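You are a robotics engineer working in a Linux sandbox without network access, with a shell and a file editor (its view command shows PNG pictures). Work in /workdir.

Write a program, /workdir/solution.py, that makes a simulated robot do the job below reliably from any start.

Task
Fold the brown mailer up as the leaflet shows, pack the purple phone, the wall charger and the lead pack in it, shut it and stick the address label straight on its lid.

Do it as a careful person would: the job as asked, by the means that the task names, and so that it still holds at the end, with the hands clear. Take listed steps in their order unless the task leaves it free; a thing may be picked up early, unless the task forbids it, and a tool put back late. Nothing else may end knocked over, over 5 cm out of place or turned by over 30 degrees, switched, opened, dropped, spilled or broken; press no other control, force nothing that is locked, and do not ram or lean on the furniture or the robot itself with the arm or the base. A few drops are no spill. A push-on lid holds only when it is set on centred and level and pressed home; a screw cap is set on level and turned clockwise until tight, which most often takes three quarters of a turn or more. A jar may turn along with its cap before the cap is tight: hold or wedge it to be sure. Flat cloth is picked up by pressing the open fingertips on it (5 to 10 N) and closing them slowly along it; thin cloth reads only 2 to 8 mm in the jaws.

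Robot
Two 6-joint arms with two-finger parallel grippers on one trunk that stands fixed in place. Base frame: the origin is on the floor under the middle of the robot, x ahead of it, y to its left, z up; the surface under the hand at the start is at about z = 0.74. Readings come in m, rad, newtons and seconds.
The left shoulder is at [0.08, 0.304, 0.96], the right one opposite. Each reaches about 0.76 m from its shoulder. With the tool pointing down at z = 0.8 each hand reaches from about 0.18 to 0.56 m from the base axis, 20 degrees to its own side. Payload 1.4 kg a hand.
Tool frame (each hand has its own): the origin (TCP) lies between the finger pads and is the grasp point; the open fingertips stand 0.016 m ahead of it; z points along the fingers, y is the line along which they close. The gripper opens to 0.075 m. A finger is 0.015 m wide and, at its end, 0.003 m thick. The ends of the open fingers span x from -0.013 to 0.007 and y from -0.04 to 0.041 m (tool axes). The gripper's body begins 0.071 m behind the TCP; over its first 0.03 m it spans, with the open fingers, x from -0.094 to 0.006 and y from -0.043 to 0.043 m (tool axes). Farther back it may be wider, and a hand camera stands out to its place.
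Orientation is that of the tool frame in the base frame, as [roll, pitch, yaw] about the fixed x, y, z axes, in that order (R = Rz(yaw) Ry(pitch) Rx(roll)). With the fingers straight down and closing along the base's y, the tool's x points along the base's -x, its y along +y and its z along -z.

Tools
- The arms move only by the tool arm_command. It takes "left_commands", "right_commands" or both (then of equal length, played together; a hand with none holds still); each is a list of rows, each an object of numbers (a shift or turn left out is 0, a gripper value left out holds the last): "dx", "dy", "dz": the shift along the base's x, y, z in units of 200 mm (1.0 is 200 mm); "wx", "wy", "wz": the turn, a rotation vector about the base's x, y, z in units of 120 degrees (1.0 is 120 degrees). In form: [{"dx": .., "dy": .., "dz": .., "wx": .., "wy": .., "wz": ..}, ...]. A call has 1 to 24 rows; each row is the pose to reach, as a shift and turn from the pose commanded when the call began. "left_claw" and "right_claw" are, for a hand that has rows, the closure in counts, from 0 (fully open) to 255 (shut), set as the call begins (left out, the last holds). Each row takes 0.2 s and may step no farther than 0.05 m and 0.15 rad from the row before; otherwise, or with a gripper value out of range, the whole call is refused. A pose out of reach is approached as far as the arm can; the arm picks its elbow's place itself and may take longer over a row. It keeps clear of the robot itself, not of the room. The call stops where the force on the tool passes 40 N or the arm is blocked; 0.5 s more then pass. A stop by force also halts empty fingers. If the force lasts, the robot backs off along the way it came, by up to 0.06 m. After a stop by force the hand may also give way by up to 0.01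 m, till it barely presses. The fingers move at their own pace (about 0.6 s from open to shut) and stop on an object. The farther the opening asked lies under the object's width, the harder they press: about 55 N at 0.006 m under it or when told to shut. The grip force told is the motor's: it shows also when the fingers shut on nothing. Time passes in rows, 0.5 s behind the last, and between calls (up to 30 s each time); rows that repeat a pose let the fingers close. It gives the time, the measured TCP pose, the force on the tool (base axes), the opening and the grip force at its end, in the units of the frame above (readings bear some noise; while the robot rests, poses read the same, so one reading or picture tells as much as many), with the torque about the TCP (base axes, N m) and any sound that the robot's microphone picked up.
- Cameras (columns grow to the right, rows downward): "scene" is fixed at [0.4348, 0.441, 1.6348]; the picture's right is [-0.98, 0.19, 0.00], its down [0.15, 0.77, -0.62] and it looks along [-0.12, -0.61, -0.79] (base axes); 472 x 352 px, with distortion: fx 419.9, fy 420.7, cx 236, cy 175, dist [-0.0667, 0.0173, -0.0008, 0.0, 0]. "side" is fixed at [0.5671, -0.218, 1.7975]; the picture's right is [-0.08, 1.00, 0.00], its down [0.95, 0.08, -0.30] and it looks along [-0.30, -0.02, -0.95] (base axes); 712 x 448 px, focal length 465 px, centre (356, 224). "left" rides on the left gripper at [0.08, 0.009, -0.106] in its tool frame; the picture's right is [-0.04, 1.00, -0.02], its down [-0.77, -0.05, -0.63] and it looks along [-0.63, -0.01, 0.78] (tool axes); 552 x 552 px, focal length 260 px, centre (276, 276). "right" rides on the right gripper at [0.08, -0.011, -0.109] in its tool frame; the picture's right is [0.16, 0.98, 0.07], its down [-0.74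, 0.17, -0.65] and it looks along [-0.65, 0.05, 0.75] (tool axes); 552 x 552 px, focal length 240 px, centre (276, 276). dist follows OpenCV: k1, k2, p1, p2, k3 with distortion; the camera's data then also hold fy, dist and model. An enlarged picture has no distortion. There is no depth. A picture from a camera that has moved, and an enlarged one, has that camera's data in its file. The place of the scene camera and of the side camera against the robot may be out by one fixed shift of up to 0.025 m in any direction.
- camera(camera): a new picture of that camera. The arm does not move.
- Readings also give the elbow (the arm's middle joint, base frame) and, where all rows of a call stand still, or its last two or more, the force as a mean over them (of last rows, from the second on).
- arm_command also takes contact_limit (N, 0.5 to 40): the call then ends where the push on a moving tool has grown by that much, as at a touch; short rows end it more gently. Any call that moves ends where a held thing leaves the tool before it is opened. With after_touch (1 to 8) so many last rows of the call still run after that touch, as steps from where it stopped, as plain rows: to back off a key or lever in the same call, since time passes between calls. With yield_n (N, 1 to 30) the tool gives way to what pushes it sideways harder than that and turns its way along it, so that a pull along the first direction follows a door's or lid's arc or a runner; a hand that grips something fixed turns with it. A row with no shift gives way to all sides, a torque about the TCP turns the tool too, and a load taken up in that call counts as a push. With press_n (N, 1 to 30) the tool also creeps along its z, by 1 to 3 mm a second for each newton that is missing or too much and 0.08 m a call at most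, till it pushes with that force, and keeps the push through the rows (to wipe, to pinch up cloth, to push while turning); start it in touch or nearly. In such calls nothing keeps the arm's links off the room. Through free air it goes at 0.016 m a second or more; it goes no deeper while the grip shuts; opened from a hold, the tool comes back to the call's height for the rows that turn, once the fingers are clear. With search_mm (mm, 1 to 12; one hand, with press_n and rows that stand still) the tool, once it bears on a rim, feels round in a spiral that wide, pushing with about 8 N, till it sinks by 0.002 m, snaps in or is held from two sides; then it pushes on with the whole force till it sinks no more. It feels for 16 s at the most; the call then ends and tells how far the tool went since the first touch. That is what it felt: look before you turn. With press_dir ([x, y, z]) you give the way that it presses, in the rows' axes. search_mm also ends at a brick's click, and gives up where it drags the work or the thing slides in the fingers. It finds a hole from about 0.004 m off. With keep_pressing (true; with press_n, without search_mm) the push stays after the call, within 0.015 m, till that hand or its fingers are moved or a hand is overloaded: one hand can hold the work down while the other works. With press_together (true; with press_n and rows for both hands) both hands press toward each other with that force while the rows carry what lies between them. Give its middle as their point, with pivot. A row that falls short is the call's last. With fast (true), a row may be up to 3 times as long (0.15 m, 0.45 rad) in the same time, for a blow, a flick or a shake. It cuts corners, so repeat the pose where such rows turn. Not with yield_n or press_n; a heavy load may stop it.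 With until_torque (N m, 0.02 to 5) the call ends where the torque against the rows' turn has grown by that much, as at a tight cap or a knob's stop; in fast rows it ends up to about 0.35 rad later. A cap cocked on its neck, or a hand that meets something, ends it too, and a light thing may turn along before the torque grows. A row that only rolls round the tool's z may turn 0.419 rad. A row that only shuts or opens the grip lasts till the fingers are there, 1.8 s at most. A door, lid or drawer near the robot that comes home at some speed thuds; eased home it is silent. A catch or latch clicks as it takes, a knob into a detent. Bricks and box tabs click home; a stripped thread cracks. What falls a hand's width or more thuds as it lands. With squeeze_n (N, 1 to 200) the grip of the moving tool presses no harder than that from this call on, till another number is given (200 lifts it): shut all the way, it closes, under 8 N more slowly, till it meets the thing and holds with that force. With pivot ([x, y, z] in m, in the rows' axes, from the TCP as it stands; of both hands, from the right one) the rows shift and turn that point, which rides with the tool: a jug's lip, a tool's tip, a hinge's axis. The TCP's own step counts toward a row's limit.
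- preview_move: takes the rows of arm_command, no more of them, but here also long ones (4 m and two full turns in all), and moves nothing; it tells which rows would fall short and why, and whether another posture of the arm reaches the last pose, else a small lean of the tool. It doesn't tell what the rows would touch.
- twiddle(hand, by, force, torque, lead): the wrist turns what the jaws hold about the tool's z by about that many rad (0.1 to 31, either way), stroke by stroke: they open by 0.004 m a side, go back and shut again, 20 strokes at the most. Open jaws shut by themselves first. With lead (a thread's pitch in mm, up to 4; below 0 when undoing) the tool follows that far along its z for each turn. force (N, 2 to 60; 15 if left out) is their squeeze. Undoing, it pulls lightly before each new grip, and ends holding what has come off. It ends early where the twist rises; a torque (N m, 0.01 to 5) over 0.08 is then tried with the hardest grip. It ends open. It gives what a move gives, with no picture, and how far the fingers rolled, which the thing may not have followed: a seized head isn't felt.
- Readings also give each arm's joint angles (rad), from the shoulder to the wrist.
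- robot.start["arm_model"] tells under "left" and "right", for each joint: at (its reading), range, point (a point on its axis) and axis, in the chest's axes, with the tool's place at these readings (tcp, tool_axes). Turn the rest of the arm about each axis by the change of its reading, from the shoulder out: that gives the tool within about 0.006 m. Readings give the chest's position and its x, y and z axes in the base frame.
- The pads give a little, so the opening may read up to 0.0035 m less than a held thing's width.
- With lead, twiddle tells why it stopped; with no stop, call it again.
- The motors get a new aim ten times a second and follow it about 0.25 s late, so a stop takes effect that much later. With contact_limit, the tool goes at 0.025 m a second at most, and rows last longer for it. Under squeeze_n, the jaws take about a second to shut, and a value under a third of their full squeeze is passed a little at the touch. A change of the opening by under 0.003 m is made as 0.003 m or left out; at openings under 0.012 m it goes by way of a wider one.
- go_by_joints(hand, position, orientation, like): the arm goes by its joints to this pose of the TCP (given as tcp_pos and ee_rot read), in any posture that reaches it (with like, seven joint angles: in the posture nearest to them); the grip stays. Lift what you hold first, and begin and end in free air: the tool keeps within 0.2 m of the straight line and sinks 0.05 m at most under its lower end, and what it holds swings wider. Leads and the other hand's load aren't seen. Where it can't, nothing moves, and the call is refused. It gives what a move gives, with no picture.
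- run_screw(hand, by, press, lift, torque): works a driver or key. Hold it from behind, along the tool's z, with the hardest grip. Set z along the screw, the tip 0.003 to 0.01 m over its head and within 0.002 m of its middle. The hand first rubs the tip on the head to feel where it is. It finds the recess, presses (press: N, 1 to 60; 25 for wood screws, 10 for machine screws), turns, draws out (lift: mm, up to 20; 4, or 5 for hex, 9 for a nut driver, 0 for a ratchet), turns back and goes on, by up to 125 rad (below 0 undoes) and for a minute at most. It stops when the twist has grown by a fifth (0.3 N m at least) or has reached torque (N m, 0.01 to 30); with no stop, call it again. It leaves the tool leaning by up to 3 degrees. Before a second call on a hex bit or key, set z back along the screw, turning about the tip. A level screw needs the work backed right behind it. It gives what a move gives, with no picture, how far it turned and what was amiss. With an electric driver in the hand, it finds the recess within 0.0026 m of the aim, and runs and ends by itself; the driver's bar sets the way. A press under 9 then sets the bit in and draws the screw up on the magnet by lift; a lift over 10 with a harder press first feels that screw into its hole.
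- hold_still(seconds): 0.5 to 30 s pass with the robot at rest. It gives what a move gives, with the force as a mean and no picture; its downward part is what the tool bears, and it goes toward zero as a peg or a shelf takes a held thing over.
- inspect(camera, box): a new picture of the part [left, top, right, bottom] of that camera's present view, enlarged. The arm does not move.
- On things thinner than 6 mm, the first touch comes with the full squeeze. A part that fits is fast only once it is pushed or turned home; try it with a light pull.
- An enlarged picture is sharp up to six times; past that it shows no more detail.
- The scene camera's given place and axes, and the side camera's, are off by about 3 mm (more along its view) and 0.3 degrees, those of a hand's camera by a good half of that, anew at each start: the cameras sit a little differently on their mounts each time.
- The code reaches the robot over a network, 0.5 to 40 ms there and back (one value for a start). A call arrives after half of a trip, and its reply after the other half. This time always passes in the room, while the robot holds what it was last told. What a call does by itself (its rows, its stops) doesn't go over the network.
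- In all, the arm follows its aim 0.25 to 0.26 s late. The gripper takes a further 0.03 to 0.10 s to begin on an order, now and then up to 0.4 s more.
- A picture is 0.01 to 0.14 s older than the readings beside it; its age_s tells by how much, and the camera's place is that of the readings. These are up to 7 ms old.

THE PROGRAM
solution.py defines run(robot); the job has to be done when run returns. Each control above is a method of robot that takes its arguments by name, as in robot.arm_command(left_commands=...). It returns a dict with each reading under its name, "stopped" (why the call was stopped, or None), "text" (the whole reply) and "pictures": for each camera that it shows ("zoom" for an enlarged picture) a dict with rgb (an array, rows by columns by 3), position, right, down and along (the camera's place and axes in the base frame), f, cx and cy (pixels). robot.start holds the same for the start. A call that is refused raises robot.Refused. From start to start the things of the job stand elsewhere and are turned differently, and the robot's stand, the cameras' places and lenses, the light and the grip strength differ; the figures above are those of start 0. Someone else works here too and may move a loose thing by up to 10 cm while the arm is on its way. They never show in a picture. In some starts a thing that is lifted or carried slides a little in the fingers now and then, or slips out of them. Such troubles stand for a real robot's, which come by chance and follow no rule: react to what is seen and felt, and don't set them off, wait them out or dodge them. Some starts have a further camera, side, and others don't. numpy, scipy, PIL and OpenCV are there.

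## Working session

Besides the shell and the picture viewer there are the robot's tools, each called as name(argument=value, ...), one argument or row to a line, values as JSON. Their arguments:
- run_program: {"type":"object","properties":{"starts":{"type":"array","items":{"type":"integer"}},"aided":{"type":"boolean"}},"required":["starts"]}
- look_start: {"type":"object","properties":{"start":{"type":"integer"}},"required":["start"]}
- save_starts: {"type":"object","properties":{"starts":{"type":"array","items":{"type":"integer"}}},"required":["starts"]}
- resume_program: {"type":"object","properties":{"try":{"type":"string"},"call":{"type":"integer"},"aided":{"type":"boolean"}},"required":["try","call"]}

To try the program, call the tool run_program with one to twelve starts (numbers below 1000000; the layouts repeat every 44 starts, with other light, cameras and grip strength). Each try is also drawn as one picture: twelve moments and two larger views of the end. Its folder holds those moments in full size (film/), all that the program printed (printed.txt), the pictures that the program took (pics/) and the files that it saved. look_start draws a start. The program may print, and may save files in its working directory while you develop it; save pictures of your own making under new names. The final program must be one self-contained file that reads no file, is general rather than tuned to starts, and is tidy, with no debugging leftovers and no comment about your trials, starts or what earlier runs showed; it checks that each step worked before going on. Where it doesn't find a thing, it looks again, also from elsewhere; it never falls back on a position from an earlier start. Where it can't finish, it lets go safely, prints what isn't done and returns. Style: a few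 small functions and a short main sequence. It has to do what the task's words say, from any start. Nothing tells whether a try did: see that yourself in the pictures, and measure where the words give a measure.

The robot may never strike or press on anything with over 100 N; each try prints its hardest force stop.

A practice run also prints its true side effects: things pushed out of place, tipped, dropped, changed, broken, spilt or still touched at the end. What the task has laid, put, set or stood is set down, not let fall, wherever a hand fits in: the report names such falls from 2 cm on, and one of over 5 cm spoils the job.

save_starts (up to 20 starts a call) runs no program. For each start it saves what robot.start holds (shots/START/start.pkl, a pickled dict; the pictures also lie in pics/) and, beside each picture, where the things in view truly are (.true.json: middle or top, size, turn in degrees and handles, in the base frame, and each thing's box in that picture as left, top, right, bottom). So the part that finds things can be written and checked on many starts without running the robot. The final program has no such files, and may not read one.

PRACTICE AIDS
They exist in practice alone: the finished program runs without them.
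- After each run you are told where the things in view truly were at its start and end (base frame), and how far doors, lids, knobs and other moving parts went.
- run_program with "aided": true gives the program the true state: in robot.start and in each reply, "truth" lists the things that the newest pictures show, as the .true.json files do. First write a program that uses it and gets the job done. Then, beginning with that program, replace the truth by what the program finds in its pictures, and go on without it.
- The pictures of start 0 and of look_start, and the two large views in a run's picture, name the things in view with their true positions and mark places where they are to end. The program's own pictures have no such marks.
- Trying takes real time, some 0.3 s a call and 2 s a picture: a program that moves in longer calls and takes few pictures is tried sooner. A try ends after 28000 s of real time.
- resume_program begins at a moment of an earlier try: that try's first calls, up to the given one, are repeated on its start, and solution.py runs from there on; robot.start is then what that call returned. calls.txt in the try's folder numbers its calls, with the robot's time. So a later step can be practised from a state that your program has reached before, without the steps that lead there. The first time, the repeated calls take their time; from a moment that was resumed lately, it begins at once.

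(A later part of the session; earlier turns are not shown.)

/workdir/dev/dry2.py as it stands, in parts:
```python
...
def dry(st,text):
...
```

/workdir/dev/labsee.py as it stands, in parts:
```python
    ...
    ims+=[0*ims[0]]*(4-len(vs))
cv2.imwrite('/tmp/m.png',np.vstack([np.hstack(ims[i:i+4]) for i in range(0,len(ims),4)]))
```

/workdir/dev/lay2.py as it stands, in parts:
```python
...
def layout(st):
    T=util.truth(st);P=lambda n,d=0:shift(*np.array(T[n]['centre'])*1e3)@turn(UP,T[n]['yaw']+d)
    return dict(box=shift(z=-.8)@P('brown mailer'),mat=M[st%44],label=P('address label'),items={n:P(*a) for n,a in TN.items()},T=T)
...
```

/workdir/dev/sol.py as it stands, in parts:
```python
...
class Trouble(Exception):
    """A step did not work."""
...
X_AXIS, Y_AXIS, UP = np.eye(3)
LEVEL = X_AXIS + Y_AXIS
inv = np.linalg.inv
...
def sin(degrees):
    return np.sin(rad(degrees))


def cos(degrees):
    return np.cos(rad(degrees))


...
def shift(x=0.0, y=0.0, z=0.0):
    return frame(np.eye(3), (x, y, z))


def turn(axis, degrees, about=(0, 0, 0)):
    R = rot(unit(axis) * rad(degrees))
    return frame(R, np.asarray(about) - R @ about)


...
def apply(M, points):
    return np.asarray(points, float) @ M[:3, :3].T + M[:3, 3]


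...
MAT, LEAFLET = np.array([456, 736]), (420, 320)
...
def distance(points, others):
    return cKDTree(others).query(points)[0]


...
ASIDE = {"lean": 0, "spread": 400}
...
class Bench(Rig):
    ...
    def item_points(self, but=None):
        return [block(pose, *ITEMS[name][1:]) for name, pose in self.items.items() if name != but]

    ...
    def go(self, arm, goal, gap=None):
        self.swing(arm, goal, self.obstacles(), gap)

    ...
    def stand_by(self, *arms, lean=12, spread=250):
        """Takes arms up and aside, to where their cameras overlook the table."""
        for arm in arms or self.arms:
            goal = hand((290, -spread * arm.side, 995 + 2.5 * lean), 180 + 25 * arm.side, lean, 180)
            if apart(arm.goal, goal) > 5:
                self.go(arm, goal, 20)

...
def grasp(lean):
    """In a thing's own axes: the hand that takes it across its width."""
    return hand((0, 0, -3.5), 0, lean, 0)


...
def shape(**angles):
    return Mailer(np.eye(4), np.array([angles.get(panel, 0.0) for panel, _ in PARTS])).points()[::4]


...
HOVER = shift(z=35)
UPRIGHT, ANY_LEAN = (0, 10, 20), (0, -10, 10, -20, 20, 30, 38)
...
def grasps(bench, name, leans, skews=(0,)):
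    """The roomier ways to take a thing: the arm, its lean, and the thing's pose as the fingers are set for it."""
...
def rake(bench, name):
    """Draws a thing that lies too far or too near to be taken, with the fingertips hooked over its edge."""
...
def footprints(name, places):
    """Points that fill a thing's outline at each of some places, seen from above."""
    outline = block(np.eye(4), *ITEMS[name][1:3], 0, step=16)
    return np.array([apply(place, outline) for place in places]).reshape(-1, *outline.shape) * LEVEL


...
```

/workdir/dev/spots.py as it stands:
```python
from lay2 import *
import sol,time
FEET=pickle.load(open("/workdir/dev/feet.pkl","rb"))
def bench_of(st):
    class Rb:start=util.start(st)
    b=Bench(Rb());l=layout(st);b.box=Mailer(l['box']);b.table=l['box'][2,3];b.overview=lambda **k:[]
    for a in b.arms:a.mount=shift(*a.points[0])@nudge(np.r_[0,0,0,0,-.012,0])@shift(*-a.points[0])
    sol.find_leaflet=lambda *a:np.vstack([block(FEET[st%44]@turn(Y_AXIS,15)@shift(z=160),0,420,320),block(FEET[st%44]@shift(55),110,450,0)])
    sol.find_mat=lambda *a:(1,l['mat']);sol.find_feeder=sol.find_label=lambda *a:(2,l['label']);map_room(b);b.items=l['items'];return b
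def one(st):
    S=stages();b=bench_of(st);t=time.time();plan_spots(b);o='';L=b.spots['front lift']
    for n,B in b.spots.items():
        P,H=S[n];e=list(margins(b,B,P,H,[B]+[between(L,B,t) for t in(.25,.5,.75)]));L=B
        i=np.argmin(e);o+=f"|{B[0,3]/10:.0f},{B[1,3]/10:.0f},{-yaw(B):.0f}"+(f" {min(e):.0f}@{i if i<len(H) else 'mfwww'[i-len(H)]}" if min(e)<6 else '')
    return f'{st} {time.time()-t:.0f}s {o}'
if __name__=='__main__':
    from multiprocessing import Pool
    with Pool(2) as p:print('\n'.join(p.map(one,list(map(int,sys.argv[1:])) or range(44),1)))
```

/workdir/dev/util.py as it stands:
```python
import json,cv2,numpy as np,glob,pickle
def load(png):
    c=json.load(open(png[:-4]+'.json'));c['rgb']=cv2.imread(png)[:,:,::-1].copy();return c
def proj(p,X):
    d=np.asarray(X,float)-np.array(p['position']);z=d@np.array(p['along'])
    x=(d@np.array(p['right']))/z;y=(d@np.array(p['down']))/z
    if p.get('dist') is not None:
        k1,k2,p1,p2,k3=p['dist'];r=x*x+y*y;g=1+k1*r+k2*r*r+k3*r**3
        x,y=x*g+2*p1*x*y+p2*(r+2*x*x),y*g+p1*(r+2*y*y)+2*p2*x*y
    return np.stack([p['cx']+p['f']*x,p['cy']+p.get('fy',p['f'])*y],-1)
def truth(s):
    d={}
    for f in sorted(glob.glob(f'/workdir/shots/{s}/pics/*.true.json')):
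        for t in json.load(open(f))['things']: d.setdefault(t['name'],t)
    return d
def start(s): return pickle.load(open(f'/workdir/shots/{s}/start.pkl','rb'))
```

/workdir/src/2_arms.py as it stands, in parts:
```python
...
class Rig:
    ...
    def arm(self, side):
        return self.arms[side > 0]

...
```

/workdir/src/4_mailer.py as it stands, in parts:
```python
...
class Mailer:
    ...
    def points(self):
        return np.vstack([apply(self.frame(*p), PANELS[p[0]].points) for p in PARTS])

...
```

```bash
cd /workdir && cat src/6_bench.py; tail -60 runs/130_start660/calls.txt | cut -c1-150; ls runs/130_start660/pics | tail -20
```

```text
# ---------------------------------------------------------------- the work place

ASIDE = {"lean": 0, "spread": 400}
STANCES = ({}, {"lean": 28, "spread": 160}, ASIDE)


class Bench(Rig):
    """The robot with what it knows of its work place."""

    def __init__(self, robot):
        super().__init__(robot)
        self.cameras = Cameras(self)
        self.box = self.label = self.mat = self.holder = None
        self.items, self.spots, self.packed, self.labelled = {}, {}, [], False
        self.fixtures = cKDTree(np.vstack([block(shift(400, 0, self.table + 70), 500, 1200, 0),
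                                           block(shift(590, 0, self.table + 200), 0, 1200, 300)]))

    def item_points(self, but=None):
        return [block(pose, *ITEMS[name][1:]) for name, pose in self.items.items() if name != but]

    def standing(self):
        """What stands up from the table."""
        points = self.box.points()
        return np.vstack([self.fixtures.data, points[points[:, 2] > self.table + 20]])

    def obstacles(self):
        return np.vstack([self.fixtures.data, *self.item_points()] + ([self.box.points()] if self.box else []))

    def ease(self, arm, pose, gap=0, newtons=0, things=None, berth=20):
        """How many mm a pose, pressing down with a force, has to spare: of reach and of room."""
        q, spare = arm.solve(pose)
        if spare < -30:
            return spare
        centres, radii = arm.balls(q, gap)
        aimed = arm.balls(np.clip(q + arm.levers(q) @ down(newtons) / STIFFNESS, arm.low, arm.high), gap, True)[0]
        free = np.minimum((things or self.fixtures).query(centres)[0] - 5, off_body(aimed) - berth)
        return min(spare, (free - radii).min())

    def inside_mat(self, points):
        """How far points lie inside the mat's edge."""
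        return (MAT / 2 - np.abs(apply(inv(self.mat), points)[..., :2])).min(-1)

    def go(self, arm, goal, gap=None):
        self.swing(arm, goal, self.obstacles(), gap)

    def work(self, routes, **options):
        """Moves along routes that are given in the mailer's axes."""
        def placed(stop):
            pose, push = stop if isinstance(stop, tuple) else (stop, NO_PUSH)
            return self.box.pose @ pose, self.box.pose[:3, :3] @ push
        self.move({arm: [placed(stop) for stop in route] for arm, route in routes.items()}, **options)

    def approach(self, goals, gap):
        """Brings hands to poses in the mailer's axes, and follows it if it has moved meanwhile."""
        for _ in range(3):
            before = self.box.pose
            for arm, goal in goals.items():
                self.go(arm, before @ goal, gap)
            self.measure()
            if apart(before, self.box.pose) < 20:
                return
        raise Trouble("the mailer does not stay put")

    def release(self, *arms, gap=30, retreat=50):
        """Lets go and draws back along the fingers, or more steeply where the reach ends."""
        def way_back(arm):
            ends = [shift(z=retreat * rise) @ arm.goal @ back(retreat * (1 - rise)) for rise in (0, 0.4, 0.8)]
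            end = max(ends, key=lambda end: min(self.ease(arm, end, gap), 5))
            return [end if self.ease(arm, end, gap) >= min(self.ease(arm, arm.goal, gap), 5) - 8 else arm.goal]
        self.move({arm: [arm.pose] for arm in arms}, settle=0)
        self.grip(max(gap, *(arm.gap + 14 for arm in arms)), *arms, squeeze_n=200)
        self.move({arm: way_back(arm) for arm in arms}, settle=0)
        if self.holder in arms:
            self.holder = None

    def stand_by(self, *arms, lean=12, spread=250):
        """Takes arms up and aside, to where their cameras overlook the table."""
        for arm in arms or self.arms:
            goal = hand((290, -spread * arm.side, 995 + 2.5 * lean), 180 + 25 * arm.side, lean, 180)
            if apart(arm.goal, goal) > 5:
                self.go(arm, goal, 20)

    def overview(self, afar=False, **stance):
        self.stand_by(**stance)
        return self.cameras.views(block(shift(450, -80, self.table), 750, 1100, 0), afar)

    def measure(self, side=0, **expected):
        """Fits the mailer to new pictures.

        expected gives the angles that some hinges should have by now, on one side or both;
        several angles stand for the ways in which a step may have ended.
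        """
        box = self.box
        guesses = np.tile(box.angles, (max(map(np.size, expected.values()), default=1), 1))
        for panel, each in product(expected, [side] if side else [1, -1]):
            guesses[:, part(panel, each)] = expected[panel]
        views = self.cameras.views(np.vstack([Mailer(box.pose, guess).points() for guess in guesses]))
        require(box.track(views, self.table, guesses), "the mailer was lost from sight")


def locate_blank(bench):
    for stance in STANCES:
        score, pose = max((find_blank(view, bench.table) for view in bench.overview(**stance)), key=lambda f: f[0])
        if score > 1.1:
            return pose
    raise Trouble("the flat mailer was not found")


def sight_blank(cameras, name, blank):
    """Where a camera is against the blank, or None; its colours are balanced on the card."""
    view = cameras.look(name, apply(blank, BLANK) if name in cameras.fixed else None)
    card, mat = (points[view.sees(points)] for points in (apply(blank, BLANK), apply(blank, ROUND_BLANK)))
    if min(len(card), len(mat)) < 100:
        return None
    view.paint(view.palette(card, mat)[0], None)
    seen = fit_blank(view, blank)
    if seen is not None:
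        cameras.palettes[name] = view.palette(*(apply(seen @ inv(blank), points) for points in (card, mat)))
        return inv(seen) @ view.pose


def calibrate_on_blank(bench):
    """Looks at the flat blank from many sides to learn where the hands and cameras truly are."""
    cameras, blank, sightings = bench.cameras, locate_blank(bench), []
    before = {name: sight_blank(cameras, name, blank) for name in cameras.fixed}
    views = bench.overview(afar=True)
    bench.fixtures = cKDTree(np.vstack([bench.fixtures.data, find_leaflet(views, find_mat(views, bench.table)[1])]))
    for arm in bench.arms:
        target = (blank @ BLANK_MIDDLE)[:3, 3]
        for pose in sighting_poses(bench, arm, cameras.seats[arm.name], target, bench.obstacles()):
            with suppress(Trouble):
                bench.go(arm, pose, 4)
            eye = sight_blank(cameras, arm.name, blank)
            if eye is not None:
                sightings.append((arm, arm.links, eye))
        bench.stand_by(arm)
    blank, misfits = calibrate(cameras, sightings, blank) if sightings else (blank, [])
    good = [arm for (arm, _, _), misfit in zip(sightings, misfits) if misfit < 3]
    require(min(map(good.count, bench.arms)) > 5, "the arms could not be calibrated")
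    cameras.trusted = list(cameras.carriers)
    for name in cameras.fixed:
        eye = sight_blank(cameras, name, blank)
        if eye is not None:
            require(before[name] is None or apart(inv(before[name]), inv(eye)) < 12, "the mailer has been moved")
            cameras.fixes[name] = inv(cameras.seats[name]) @ blank @ eye
            cameras.trusted.append(name)
    bench.box, bench.table = Mailer(blank), blank[2, 3]


def map_room(bench):
    """Finds the mat and the label, and notes what must not be touched: the feeder and the leaflet behind the mat."""
    views = bench.overview(lean=0)
    for stance in STANCES:
        views += bench.overview(**stance)
        mat_score, mat = find_mat(views, bench.table)
        feeder_score, about = find_feeder(views, mat)
        score, label = find_label(views, about, 170)
        if mat_score > 0.3 and feeder_score > 1 and score > (0.4 if stance is ASIDE else 0.7):
            feeder = block(label @ shift(0, 41, -LABEL_HEIGHT / 2), 120, 118, LABEL_HEIGHT)
            bench.mat, bench.label = mat, label
            bench.fixtures = cKDTree(np.vstack([feeder, block(label, 60, 85, 0), find_leaflet(views, mat)]))
            return
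    raise Trouble("the mat and the label were not found")


def spot_item(bench, views, name, cells, before):
    """Seeks a thing on the mat or the blank, else beside them near where it was.

    Notes its pose and returns whether it was found; less proof is asked the nearer it lies to its last place.
    """
    def is_backed(points, leeway):
        return (bench.inside_mat(points) > -leeway) | (distance(points, bench.box.points()) < 12)

    cells = cells * LEVEL + (bench.table + 8) * UP
    free = distance(cells, np.vstack([bench.fixtures.data, *bench.item_points(but=name)])) > 15
    moved = 0 if before is None else norm(cells - before[:3, 3], axis=2)
    score, pose = find_item(views, name, cells, (free & is_backed(cells, 10)) * np.where(moved < 125, 1, 0.75), "thing")
    found = score > (0.22 if before is not None and apart(before, pose, 0) < 10 else 0.35)
    if before is not None and not (found and is_backed(pose[:3, 3], 5)):
        score, pose = find_item(views, name, cells, free & (moved < 125))
        found = score > (0.15 if name == "phone" else 0.4)
    if found:
        bench.items[name] = pose
    return found


def find_items(bench):
    """Finds the things that are still to be packed."""
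    views, before, cells = [], bench.items, cells_about(bench.mat, *MAT + 300, 3)
    for stance in STANCES:
        views += bench.overview(**stance)
        bench.items = {}
        missing = [name for name in ITEMS
                   if name not in bench.packed and not spot_item(bench, views, name, cells, before.get(name))]
        bench.items = before | bench.items
        if not missing:
            return
    raise Trouble("not found: " + ", ".join(missing))


551 824.6 s arm_command
552 831.3 s arm_command
553 832.5 s arm_command
554 833.2 s arm_command
555 836.1 s arm_command
556 836.9 s arm_command
557 838.0 s arm_command
558 838.7 s arm_command
559 840.5 s arm_command
560 840.5 s inspect
561 840.5 s inspect
562 840.6 s inspect
563 840.6 s inspect
564 841.8 s inspect
565 841.9 s inspect
566 842.0 s inspect
567 842.0 s inspect
568 847.4 s arm_command
569 848.5 s arm_command
570 854.7 s arm_command
571 855.8 s arm_command
572 856.5 s arm_command
573 859.5 s arm_command
574 860.2 s arm_command
575 861.4 s arm_command
576 862.1 s arm_command
577 862.1 s inspect
578 862.2 s inspect
579 862.2 s inspect
580 862.2 s inspect
581 863.3 s inspect
582 863.4 s inspect
583 863.4 s inspect
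584 863.5 s inspect
585 868.9 s arm_command
586 870.0 s arm_command
587 876.0 s arm_command
588 877.2 s arm_command
589 877.9 s arm_command
590 880.8 s arm_command
591 881.6 s arm_command
592 882.7 s arm_command
593 883.4 s arm_command
594 883.4 s inspect
595 883.5 s inspect
596 883.6 s inspect
597 883.6 s inspect
598 884.6 s inspect
599 884.7 s inspect
600 884.8 s inspect
601 884.8 s inspect
602 890.3 s arm_command
603 891.4 s arm_command
604 897.8 s arm_command
605 899.4 s arm_command
606 900.1 s arm_command
607 903.1 s arm_command
608 903.8 s arm_command
609 904.9 s arm_command
610 905.7 s arm_command
632_zoom.json
632_zoom.png
633_zoom.json
633_zoom.png
644_zoom.json
644_zoom.png
645_zoom.json
645_zoom.png
646_zoom.json
646_zoom.png
647_zoom.json
647_zoom.png
648_zoom.json
648_zoom.png
649_zoom.json
649_zoom.png
650_zoom.json
650_zoom.png
651_zoom.json
651_zoom.png
```

View /workdir/runs/130_start660/film.png

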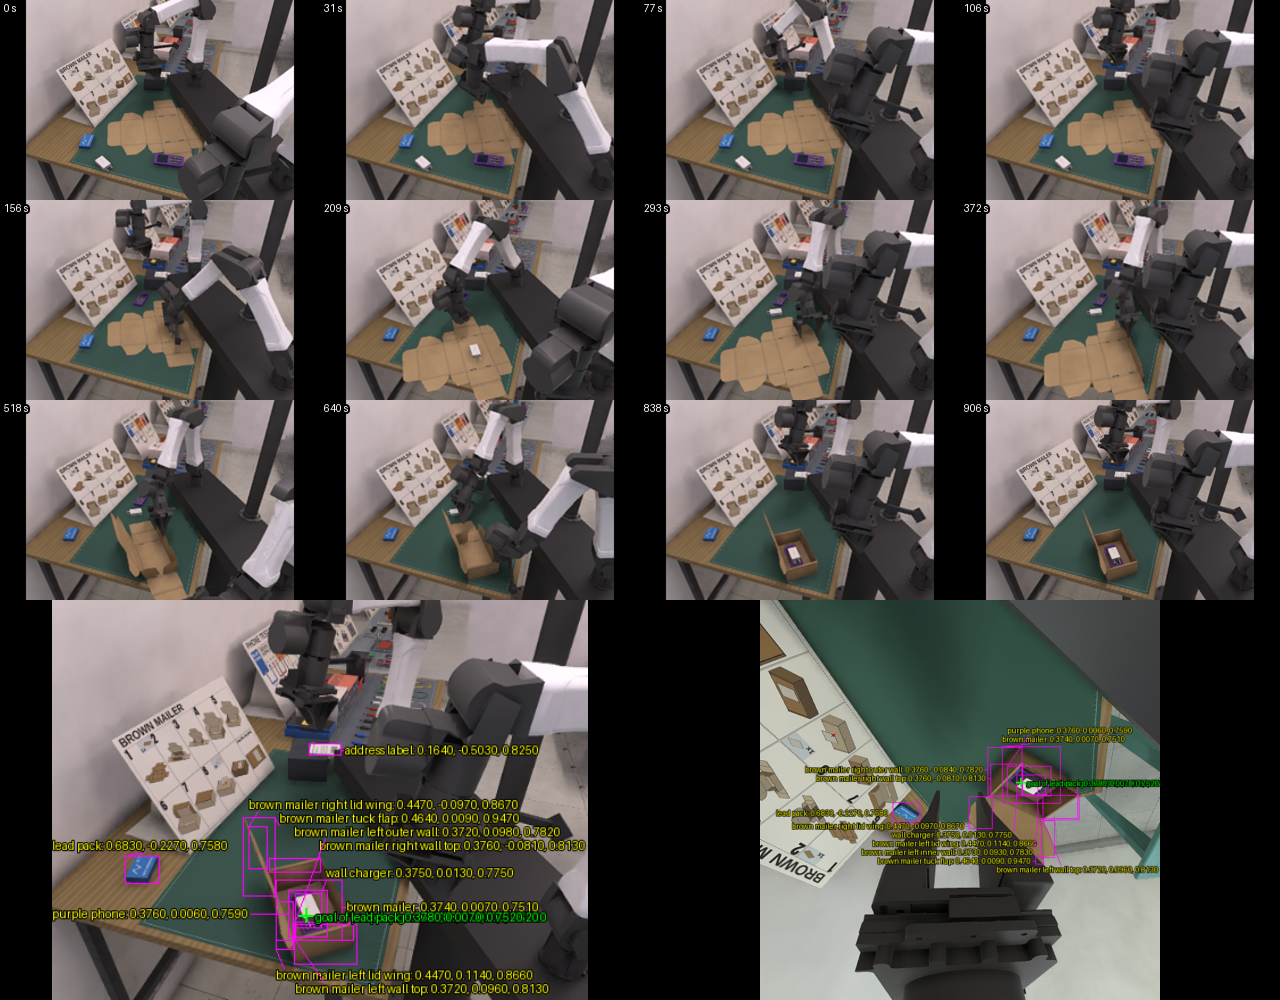

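```bash
cd /workdir && cat dev/dry2.py; ls dev; ./show find_leaflet block distance find_mat
```

```text
# kinematic dry run of the built program: ./py dev/dry2.py "steps" starts...
from lay2 import *
import sol,harness,traceback,time,io,contextlib,os
from harness import where
os.chdir('/tmp');seen={};N=[0,0]
def raised(b):P=b.box.points();return P[P[:,2]>b.table+10]
def warn(kind,val):
    k=kind+' '+where().split('/')[-1]
    seen[k]=min(val,seen.get(k,999))
def play(self,paths,settle=1,gap=None,**o):
    for a in paths:
        if gap is not None:a.gap=48 if o.get("squeeze_n") in (9,18) else max(gap,1)
    n=max(map(len,paths.values()));N[0]+=1;N[1]+=.2*(n+settle)+.5
    for i in sorted({*range(0,n,2),n-1}):
        for a,p in paths.items():
            a.command(*p[min(i,len(p)-1)]);a.q=a.wanted
        (c,r),(d,s)=[a.balls(a.q,a.gap) for a in self.arms];D=norm(c[:,None]-d,axis=2)-r[:,None]-s
        if D.min()<8:warn('HANDS',D.min())
        if min(D[-10:].min(),D[:,-10:].min())<20:warn('ARMS',min(D[-10:].min(),D[:,-10:].min()))
        for a in paths:
            c,r=a.balls(a.aim,a.gap);m=(off_body(c)-r).min()
            if m<16:warn('BEAM'+a.name[0],m)
            c,r=a.balls(a.q,a.gap);m=(self.fixtures.query(c)[0]-r).min()
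            if m<2 and 'take_label' not in where():warn('FIX'+a.name[0],m)
            if self.mat is None:
                m=(distance(c,block(FEET[self.st%44]@turn(Y_AXIS,15)@shift(z=160),0,420,320,step=25))-r).min()
                if m<35:warn('LEAF'+a.name[0],m)
            m=(c[:,2]-r-self.table)[20:38].min()
            if m<4:warn('TABLE'+a.name[0],m)
            if self.items and not any(w in where() for w in('carry','rake')):
                m=(distance(c,np.vstack(self.item_points()))-r).min()
                if m<2:warn('ITEM'+a.name[0],m)
            if self.box and any(w in where() for w in('carry','rake','take_label')) and len(raised(self)):
                m=(distance(c,raised(self))-r).min()
                if m<3:warn('BOX'+a.name[0],m)
    for a in paths:a.aim=a.q
    self.clicks+='click_in' in where()
Rig.play=play;Mailer.track=lambda s,v,t,g:setattr(s,'angles',g[0]) or 1;Cameras.views=lambda *a:[];harness.keep=lambda *a,**k:0
def shuffled(items,st):
    if st<44:return dict(items)
    r=np.random.default_rng(st);return {n:shift(*r.normal(0,5,2))@P@turn(UP,r.normal(0,10)) for n,P in items.items()}
def dry(st,text):
    l=layout(st%44);where_is=shuffled(l['items'],st);seen.clear();N[:]=0,0;ev=[]
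    class Rb:start=util.start(st%44)
    b=Bench(Rb());b.st=st;b.needed=np.zeros((0,3));sol.find_mat=lambda *a:(1,l['mat']);sol.find_leaflet=lambda *a:np.vstack([block(FEET[st%44]@turn(Y_AXIS,15)@shift(z=160),0,420,320),block(FEET[st%44]@shift(55),110,450,0)]);sol.find_feeder=sol.find_label=lambda *a:(2,l['label']);sol.locate_blank=lambda b:b.stand_by() or l['box']
    for a in b.arms:a.mount=shift(*a.points[0])@nudge(np.r_[0,0,0,0,-.012,0])@shift(*-a.points[0])
    sol.sight_blank=lambda C,n,B:inv(l['box'])@C.pose(n);sol.calibrate=lambda C,s,B:(B,np.zeros(len(s)))
    def spot(b,v,n,*a):b.items[n]=where_is[n]=b.items.get(n,where_is[n]);return True
    sol.spot_item=spot;sol.spot_label=lambda b,a,*x,**k:(2,a);sol.from_above=lambda *a:np.ones(1);Cameras.look=lambda *a:0
    def note(n):
        f=ORIG.setdefault(n,getattr(sol,n))
        def g(*a):
            r=f(*a);where_is.update(b.items);ev.append(n[0] if n!='carry' else a[2].name[0].upper());return r
        g.__code__=g.__code__.replace(co_firstlineno=f.__code__.co_firstlineno);setattr(sol,n,g)
    for n in('rake','carry','slide_along'):note(n)
    for k,v in PATCH.items():setattr(sol,k,v)
    t=time.time();err=''
    try:
        for s in text.split(';'):
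            name,*args=s.strip().split(' ',1);eval(f"{name}(b,{''.join(args)})",vars(sol),dict(b=b))
    except Trouble as e:
        f=[x for x in traceback.extract_tb(e.__traceback__) if x.lineno>harness.STEP0][-1];err=f'!{str(e)[:42]} @{f.name}{f.lineno-getattr(sol,f.name,fp).__code__.co_firstlineno}'
    except Exception:err=traceback.format_exc().replace('^','').replace('~','')[-250:]
    b.err=err;print(st,''.join(ev),'; '.join(f'{k} {v:.0f}' for k,v in sorted(seen.items(),key=lambda i:i[1])[:4]),err,flush=True);return b
def quick(b):
    f=f'/tmp/spots{b.st%44}.pkl';b.box=Mailer(layout(b.st%44)['box']);b.table=b.box.pose[2,3];map_room(b);find_items(b)
    if not os.path.exists(f) or os.path.getmtime(f)<os.path.getmtime('/workdir/src/8_planning.py'):plan_spots(b);pickle.dump(b.spots,open(f,'wb'))
    b.spots=pickle.load(open(f,'rb'))
sol.quick=quick;_fp=sol.free_places
def fp(b,n,needed):b.needed=needed;return _fp(b,n,needed)
sol.free_places=fp
FEET=pickle.load(open("/workdir/dev/feet.pkl","rb"));ORIG={};PATCH={}
PREP='calibrate_on_blank;map_room;find_items;plan_spots'
ALL=PREP+';raise_front_wall;raise_back_wall;fold_left_side;fold_right_side;pack;fold_wings;fold_tuck;tuck_in;press_lid;stick_label'
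if __name__=='__main__':
    text=sys.argv[1].replace('PREP',PREP).replace('ALL',ALL)
    from multiprocessing import Pool
    def one(st):b=dry(st,text);return b.err and draw(st%44,b.box,b.items,b.needed)
    with Pool(2) as p:sheet([i for i in p.map(one,[int(a) for a in sys.argv[2:]] or range(44),1) if len(i)] or [canvas()])
__pycache__
ang.py
clear.py
clr.py
core.py
dbg.py
dry.py
dry2.py
ed.py
evaltrack.py
fake.py
far.py
feet.pkl
flatfit.py
harness.py
itemeval.py
kin.py
lab.py
lab2.py
labbudget.py
labfit.py
labsee.py
labslip.py
lay2.py
layouts.py
mailer.py
main1.py
maps.py
mats.pkl
matview.py
mont.py
optsweep.py
ov.py
pics.py
precal.pkl
precal.py
reach.py
retrack.py
rolls.py
scene.py
see.py
seel.py
shape.py
shotsurvey.py
slips.py
sol.py
spotdiff.py
spotmargins.py
spots.py
st.py
steps.py
steps_063.py
util.py
white.py
x1.py
x2.py
xr.py
def find_leaflet(views, mat):
    """Points on the leaflet and under its stand; its foot is about on the mat's far edge."""
    cells = cells_about(mat @ shift(MAT[0] / 2), 240, 900, 2.5)
    margin, before = (block(shift(x), 8, LEAFLET[0], 0, step=2) for x in (6, -6))
    foot = match(cells, from_above(views, "pale", cells), margin, before, np.arange(-12, 12, 0.5))[1]
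    return np.vstack([block(foot @ turn(Y_AXIS, 15) @ shift(z=LEAFLET[1] / 2), 0, *LEAFLET),
                      block(foot @ shift(55), 110, LEAFLET[0] + 30, 0)])

def block(pose, *size, step=12):
    """Points that fill a block about a pose."""
    return apply(pose, grid(*(np.linspace(-s / 2, s / 2, int(np.ceil(s / step)) + 1) for s in size)).reshape(-1, 3))

def distance(points, others):
    return cKDTree(others).query(points)[0]

def find_mat(views, height):
    cells = cells_about(shift(450, -60, height), 1000, 1400, 5)
    mat = block(np.eye(4), *MAT, 0, step=5)
    border = mat[(np.abs(mat[:, :2]) > MAT / 2 - 30).any(1)]
    return match(cells, from_above(views, "mat", cells), border, surroundings(mat, 5, 30), range(-60, 60))
```

```bash
cd /workdir && awk '$2>150 && $2<260' runs/130_start660/calls.txt | awk '{printf "%s:%s:%s ", $1,$2,substr($4,1,3)}'; ls runs/130_start660/pics | grep png | tr '\n' ' ' | cut -c1-2500
```

```text
90:150.4:arm 91:154.2:arm 92:155.7:arm 93:157.1:arm 94:158.6:arm 95:158.6:ins 96:165.7:arm 97:172.8:arm 98:172.8:ins 99:172.9:ins 100:172.9:ins 101:173.0:ins 102:180.1:arm 103:184.9:arm 104:188.4:arm 105:188.5:ins 106:188.5:ins 107:188.6:ins 108:188.6:ins 109:192.8:arm 110:198.2:arm 111:198.9:arm 112:200.1:arm 113:202.0:arm 114:202.0:ins 115:202.1:ins 116:202.2:ins 117:202.2:ins 118:208.7:arm 119:211.8:arm 120:211.8:ins 121:211.9:ins 122:211.9:ins 123:212.0:ins 124:214.5:arm 125:214.5:ins 126:214.6:ins 127:214.7:ins 128:214.7:ins 129:216.6:arm 130:218.7:arm 131:220.8:arm 132:222.0:arm 133:225.5:arm 134:226.9:arm 135:228.0:arm 136:229.5:arm 137:229.5:ins 138:232.6:arm 139:236.9:arm 140:236.9:ins 141:237.0:ins 142:237.0:ins 143:237.1:ins 144:240.6:arm 145:242.7:arm 146:244.0:arm 147:245.0:arm 148:250.3:arm 149:251.2:arm 150:252.6:arm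 151:253.9:arm 152:256.6:arm 153:256.6:ins 154:256.7:ins 155:256.7:ins 156:256.8:ins 000_left.png 000_right.png 000_scene.png 000_side.png 004_zoom.png 005_zoom.png 006_zoom.png 007_zoom.png 008_zoom.png 009_zoom.png 010_zoom.png 011_zoom.png 014_zoom.png 016_zoom.png 019_zoom.png 021_zoom.png 024_zoom.png 026_zoom.png 029_zoom.png 031_zoom.png 034_zoom.png 038_zoom.png 040_zoom.png 043_zoom.png 045_zoom.png 048_zoom.png 051_zoom.png 053_zoom.png 056_zoom.png 058_zoom.png 061_zoom.png 062_zoom.png 066_zoom.png 067_zoom.png 068_zoom.png 069_zoom.png 072_zoom.png 073_zoom.png 074_zoom.png 075_zoom.png 076_zoom.png 078_zoom.png 079_zoom.png 080_zoom.png 084_zoom.png 085_zoom.png 086_zoom.png 087_zoom.png 097_zoom.png 101_zoom.png 102_zoom.png 103_zoom.png 104_zoom.png 115_zoom.png 119_zoom.png 120_zoom.png 121_zoom.png 122_zoom.png 127_zoom.png 128_zoom.png 129_zoom.png 130_zoom.png 137_zoom.png 138_zoom.png 139_zoom.png 140_zoom.png 144_zoom.png 145_zoom.png 146_zoom.png 147_zoom.png 149_zoom.png 150_zoom.png 151_zoom.png 152_zoom.png 162_zoom.png 166_zoom.png 167_zoom.png 168_zoom.png 169_zoom.png 180_zoom.png 181_zoom.png 182_zoom.png 183_zoom.png 188_zoom.png 189_zoom.png 190_zoom.png 191_zoom.png 197_zoom.png 198_zoom.png 199_zoom.png 200_zoom.png 203_zoom.png 204_zoom.png 205_zoom.png 206_zoom.png 219_zoom.png 220_zoom.png 221_zoom.png 222_zoom.png 224_zoom.png 225_zoom.png 226_zoom.png 227_zoom.png 239_zoom.png 240_zoom.png 241_zoom.png 242_zoom.png 248_zoom.png 249_zoom.png 250_zoom.png 251_zoom.png 263_zoom.png 264_zoom.png 265_zoom.png 266_zoom.png 269_zoom.png 270_zoom.png 271_zoom.png 272_zoom.png 282_zoom.png 283_zoom.png 284_zoom.png 285_zoom.png 288_zoom.png 289_zoom.png 290_zoom.png 291_zoom.png 296_zoom.png 297_zoom.png 298_zoom.png 299_zoom.png 306_zoom.png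 307_zoom.png 308_zoom.png 309_zoom.png 311_zoom.png 312_zoom.png 313_zoom.png 314_zoom.png 323_zoom.png 324_zoom.png 325_zoom.png 326_zoom.png 328_zoom.png 329_zoom.png 330_zoom.png 331_zoom.png 333_zoom.png 334_zoom.png 335_zoom.png 336_zoom.png 340_zoom.png 341_zoom.png 342_zoom.png 343_zoom.png 345_zoom.png 346_zoom.png 347_zoom.png 348_zoom.png 354_zoom.png 355_zoom.png 356_zoom.png 357_zoom.png 365_zoom.png 366_zoom.png 367_zoom.png 368_zoom.png 373_zoom.png 374_zoom.png 375_zoom.png 376_zoom.png 379_zoom.png 380_zoom.png 381_zoom.png 382_zoom.png 392_zoom.png 393_zoom.png 394_zoom.png 395_zoom.png 400_zoom.png 401_zoom.png 402_zoom.png 403_zoom.png 408_zoom.png 409_zoom.png 410_zoom.png 411_zoom.png 430_zoom.png 431_zoom.png 432_zoom.png 433_zoom.png 443_zoom.png 44
```

```bash
cd /workdir && ./py - <<'E'
import cv2,numpy as np,json
d='runs/130_start660/pics/'
ims=[]
for n in (101,102,103,104,119,120,121,122,127,128,129,130):
    im=cv2.imread(d+'%03d_zoom.png'%n);h,w=im.shape[:2];s=320/max(h,w);im=cv2.resize(im,None,fx=s,fy=s,interpolation=cv2.INTER_AREA)
    c=np.zeros((320,320,3),np.uint8);c[:im.shape[0],:im.shape[1]]=im;cv2.putText(c,str(n),(3,18),0,.6,(0,255,255),2);ims.append(c)
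cv2.imwrite('/tmp/m.png',np.vstack([np.hstack(ims[i:i+4]) for i in (0,4,8)]))
E
```

```text
(no output)
```

View /tmp/m.png

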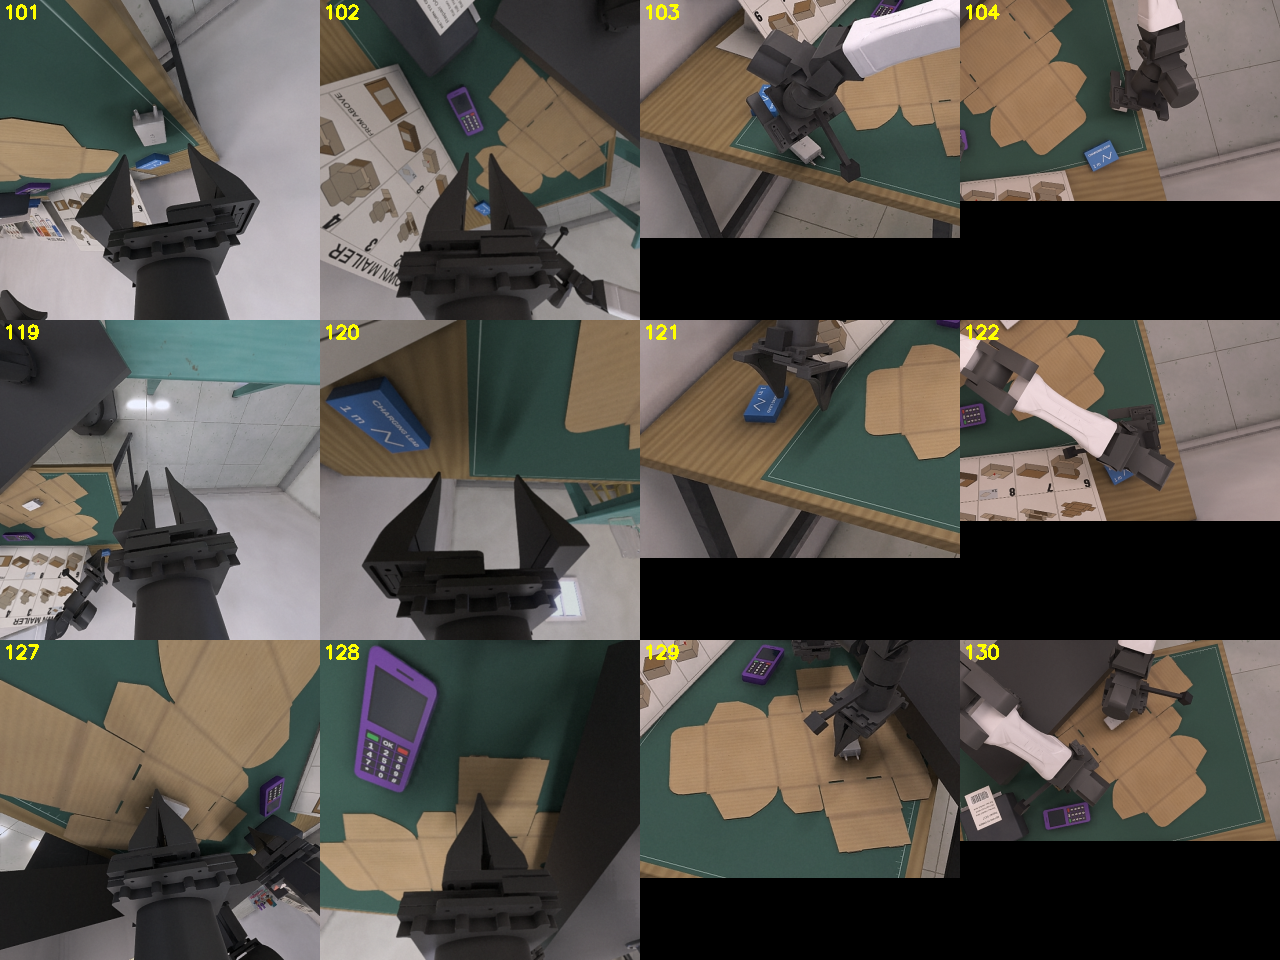

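```bash
cd /workdir && cat dev/far.py dev/lay2.py | cut -c1-260; grep -h '^MOVED' runs/*/log.txt | wc -l
```

```text
from spots import *
for st in range(44):
    b=bench_of(st);o=''
    things=cKDTree(b.standing())
    for n,P in b.items.items():
        best=max((room_at(b,a,P@turn(UP,an+sk)@grasp(l),things),a.name[0],l,sk) for a in b.arms for l in ANY_LEAN for an in(0,180) for sk in(0,18,-18))
        if best[0]<12:
            a=b.arms[int(P[1,3]<0)];w=(P[:3,3]-a.points[0])*LEVEL
            o+=f" {n[:5]} {best[0]:.0f}{best[1]} l{best[2]} r{norm(w):.0f} ang{(yaw(P)-azimuth(w)+90)%180-90:.0f} fix{b.fixtures.query(block(P,*ITEMS[n][1:]))[0].min():.0f} mat{b.inside_mat(P[:3,3]):.0f};"
    if o:print(st,o)
from sol import *
import util,pickle,sys
M=pickle.load(open('/workdir/dev/mats.pkl','rb'))
TN={'phone':('purple phone',90),'lead pack':('lead pack',0),'charger':('wall charger',0)}
def layout(st):
    T=util.truth(st);P=lambda n,d=0:shift(*np.array(T[n]['centre'])*1e3)@turn(UP,T[n]['yaw']+d)
    return dict(box=shift(z=-.8)@P('brown mailer'),mat=M[st%44],label=P('address label'),items={n:P(*a) for n,a in TN.items()},T=T)
K=.19;SZ=(150,235)
def canvas():return np.full(SZ+(3,),255,np.uint8)
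def px(p):return np.int32(np.c_[(560-p[:,1])*K,(900-p[:,0])*K]*16)
def poly(im,p,c):cv2.fillPoly(im,[px(p)],c,cv2.LINE_AA,4)
def rect(P,a,b):return apply(P,np.array([(-1,-1,0),(1,-1,0),(1,1,0),(-1,1,0)])*(a/2,b/2,0))
def drawbox(im,box,c=(120,170,210)):
    for p,s in PARTS:
        o=np.array(OUTLINES[p]);o=np.vstack([o,o[::-1]*(-1,1)]) if p in SPINE else o
        poly(im,apply(box.frame(p,s),np.insert(o,2,0,1)),c)
COL={'phone':(200,0,160),'lead pack':(0,160,0),'charger':(0,0,255)}
def draw(st,box=None,items=None,pts=np.zeros((0,3))):
    l=layout(st);im=canvas();poly(im,rect(l['mat'],*MAT),(225,235,225));[cv2.circle(im,tuple(p),20,(170,200,255),-1,8,4) for p in px(pts)];drawbox(im,box or Mailer(l['box']))
    poly(im,rect(l['label']@shift(0,41),120,118),(60,60,60));poly(im,rect(l['label'],60,85),(200,200,200))
    for n,t in l['T'].items():
        if 'leaf' in n or 'stand' in n:poly(im,rect(shift(*np.array(t['centre'])*1e3)@turn(UP,t['yaw']),*np.maximum(np.array(t['size'][:2])*1e3,10)),(255,100,0))
    for n,P in(items or l['items']).items():poly(im,rect(P,*ITEMS[n][1:3]),COL[n])
    for y in(300,-300):cv2.circle(im,tuple(px(np.array([[60,y]]))[0]),int(520*K*16),(0,0,0),1,cv2.LINE_AA,4)
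    cv2.circle(im,tuple(px(np.array([[385,0]]))[0]),32,(0,0,0),-1,cv2.LINE_AA,4)
    cv2.putText(im,str(st),(2,14),0,.5,(0,0,0));im[-1]=0;im[:,-1]=0;return im
def sheet(ims,n=7):
    ims=ims+[canvas()]*(-len(ims)%n);cv2.imwrite('/tmp/m.png',np.vstack([np.hstack(ims[i:i+n]) for i in range(0,len(ims),n)]))
if __name__=='__main__':sheet([draw(s) for s in range(44)]);print([n for n in layout(0)['T'] if 'mailer' not in n])
90
```

```bash
cd /workdir && grep '^MOVED' runs/*/log.txt | sed 's,runs/,,; s,/log.txt:MOVED,,' | cut -c1-130 | tail -60; grep -n "MOVED" dev/harness.py | cut -c1-400
```

```text
090_start59 662 address label -86 10 21
090_start59 663 address label 7 -11 -2
090_start59 664 address label 15 -238 127
090_start59 669 address label -3 1 -1
090_start59 682 address label 3 -3 0
090_start59 683 address label -45 45 29
090_start59 684 address label -2 -32 0
090_start59 685 address label 6 12 170
090_start59 688 address label 1 -1 -1
090_start59 690 address label 1 -6 0
090_start59 704 address label -37 31 27
090_start59 705 address label -3 -19 -1
090_start59 706 address label 13 0 173
090_start59 711 address label -3 2 -1
090_start59 724 address label 4 3 0
090_start59 725 address label -43 34 28
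090_start59 726 address label 5 -23 0
090_start59 727 address label -1 1 170
091_start49 613 address label 1 0 5
091_start49 618 address label 6 2 13
091_start49 623 address label -19 -4 -37
091_start49 624 address label 2 1 15
091_start49 625 address label -21 4 -15
091_start49 626 address label 1 0 13
091_start49 627 address label -1 -1 -13
091_start49 628 address label 1 0 13
091_start49 629 address label 10 1 24
091_start49 631 address label -8 -1 -19
091_start49 632 address label 10 1 22
091_start49 658 address label -2 -1 -4
091_start49 663 address label -23 2 -36
091_start49 664 address label 3 0 18
091_start49 665 address label -25 14 -18
091_start49 666 address label 3 -1 18
091_start49 667 address label -3 0 -18
091_start49 668 address label 3 -1 18
091_start49 669 address label 8 -2 20
091_start49 671 address label -3 1 -4
091_start49 672 address label 3 -1 5
104_start107 586 address label -6 -2 -7
104_start107 587 address label 0 0 -3
104_start118 249 address label 30 -4 0
104_start118 433 label feeder 37 -20 0
105_start118 425 address label -2 0 0
105_start118 446 label feeder -2 0 0
105_start118 600 address label 1 2 0
105_start118 652 address label 0 2 0
105_start118 704 address label 0 2 0
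105_start118 704 label feeder 0 2 0
105_start227 1358 address label 17 -5 0
124_start453 770 address label 2 1 -4
124_start453 771 address label -2 -1 4
124_start470 436 address label -2 -1 0
124_start470 457 label feeder -4 1 0
127_start514 388 address label -3 -1 0
127_start514 409 label feeder -4 1 0
127_start514 622 address label 1 4 0
127_start514 656 label feeder 2 3 0
129_start646 362 address label -3 0 0
129_start646 385 label feeder -3 1 0
31:            if o and 'mailer' not in t['name'] and norm(np.subtract(o['centre'],t['centre']))>(.0015 if 'label' in t['name'] else .006) and not re.search('carry|label|rake',where()):print('MOVED',G.calls,t['name'],fmt(np.subtract(t['centre'],o['centre'])*1e3)) if 'label' in t['name'] else print(f"#{G.calls} moved",t['name'],fmt(np.array(t['centre'])*1e3+G.W))
```

```bash
cd /workdir && cat > dev/moved.py <<'E'
# how often can a displaced thing be brought to where it is grasped?
from dry2 import *
def cases(st):
    l=layout(st);b=quiet(st,'quick');r=np.random.default_rng(st)
    for n,P in l['items'].items():
        for a in np.arange(0,360,45)+r.uniform(0,45):
            d=r.uniform(60,100);Q=shift(d*cos(a),d*sin(a))@P@turn(UP,r.uniform(-20,20));f=footprints(n,[Q])[0]
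            m=apply(inv(l['mat']),f)
            if m[:,0].min()<-MAT[0]/2-25 or np.abs(m[:,1]).max()>MAT[1]/2+30:continue
            if distance(f,np.vstack([b.fixtures.data,*b.item_points(but=n),b.box.points()])*LEVEL).min()<8:continue
            yield n,Q,b
def quiet(*a):
    with contextlib.redirect_stdout(io.StringIO()):return dry(*a)
def trial(st,n,Q):
    log=[]
    def fetch(b):
        b.items[n]=Q
        for _ in range(3):
            if grasps(b,n,ANY_LEAN) or grasps(b,n,ANY_LEAN,(14,-14)):
                a,lean,pose=(grasps(b,n,ANY_LEAN) or grasps(b,n,ANY_LEAN,(14,-14)))[0]
                b.stand_by(b.arm(-a.side),**ASIDE);b.go(a,HOVER@pose@grasp(lean),75);return
            sol.rake(b,n)
        raise Trouble('not in reach')
    sol.fetch=fetch;o=io.StringIO()
    with contextlib.redirect_stdout(o):dry(st,'quick;fetch')
    return o.getvalue().strip()
def one(st):
    out=[];c=list(cases(st));k=0
    if st==0:c.append(('lead pack',shift(683-619,-227+162)@layout(0)['items']['lead pack']@turn(UP,15),c[0][2]))
    for n,Q,b in c:
        keep=b.items[n];b.items[n]=Q;easy=grasps(b,n,ANY_LEAN);b.items[n]=keep
        if easy:continue
        k+=1;t=trial(st,n,Q)
        if '!' in t or 'FIX' in t or 'BEAM' in t or 'TABLE' in t:out.append(f"{t} | {n} {Q[0,3]:.0f} {Q[1,3]:.0f}")
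    return len(c),k,out
if __name__=='__main__':
    from multiprocessing import Pool
    with Pool(2) as p:R=p.map(one,[int(a) for a in sys.argv[1:]] or range(44),1)
    print(sum(r[0] for r in R),'cases',sum(r[1] for r in R),'hard',sum(len(r[2]) for r in R),'bad')
    for r in R:
        for l in r[2]:print(l[:150])
E
time ./py dev/moved.py
```

```text
358 cases 48 hard 9 bad
0 r FIXr rake22 -2 | lead pack 685 -132
0 r FIXr rake22 -20 | lead pack 680 -185
0 r FIXr rake22 -16 | lead pack 683 -227
10 r BEAMl rake22 -1; BEAMl rake19 -1 | charger 170 291
30 r BEAMl rake19 -6; BEAMl rake22 -6 | charger 167 460
30 r BEAMl rake22 -5; BEAMl rake19 -5 | charger 166 390
34 r BEAMl rake22 3; BEAMl rake19 3 | phone 180 311
39 r BEAMl rake19 10; BEAMl rake22 12 | lead pack 200 311
40   !the left hand is 42 mm short of its goal @rake19 | lead pack 800 145
real	0m41.657s
user	1m19.716s
sys	0m0.461s
```

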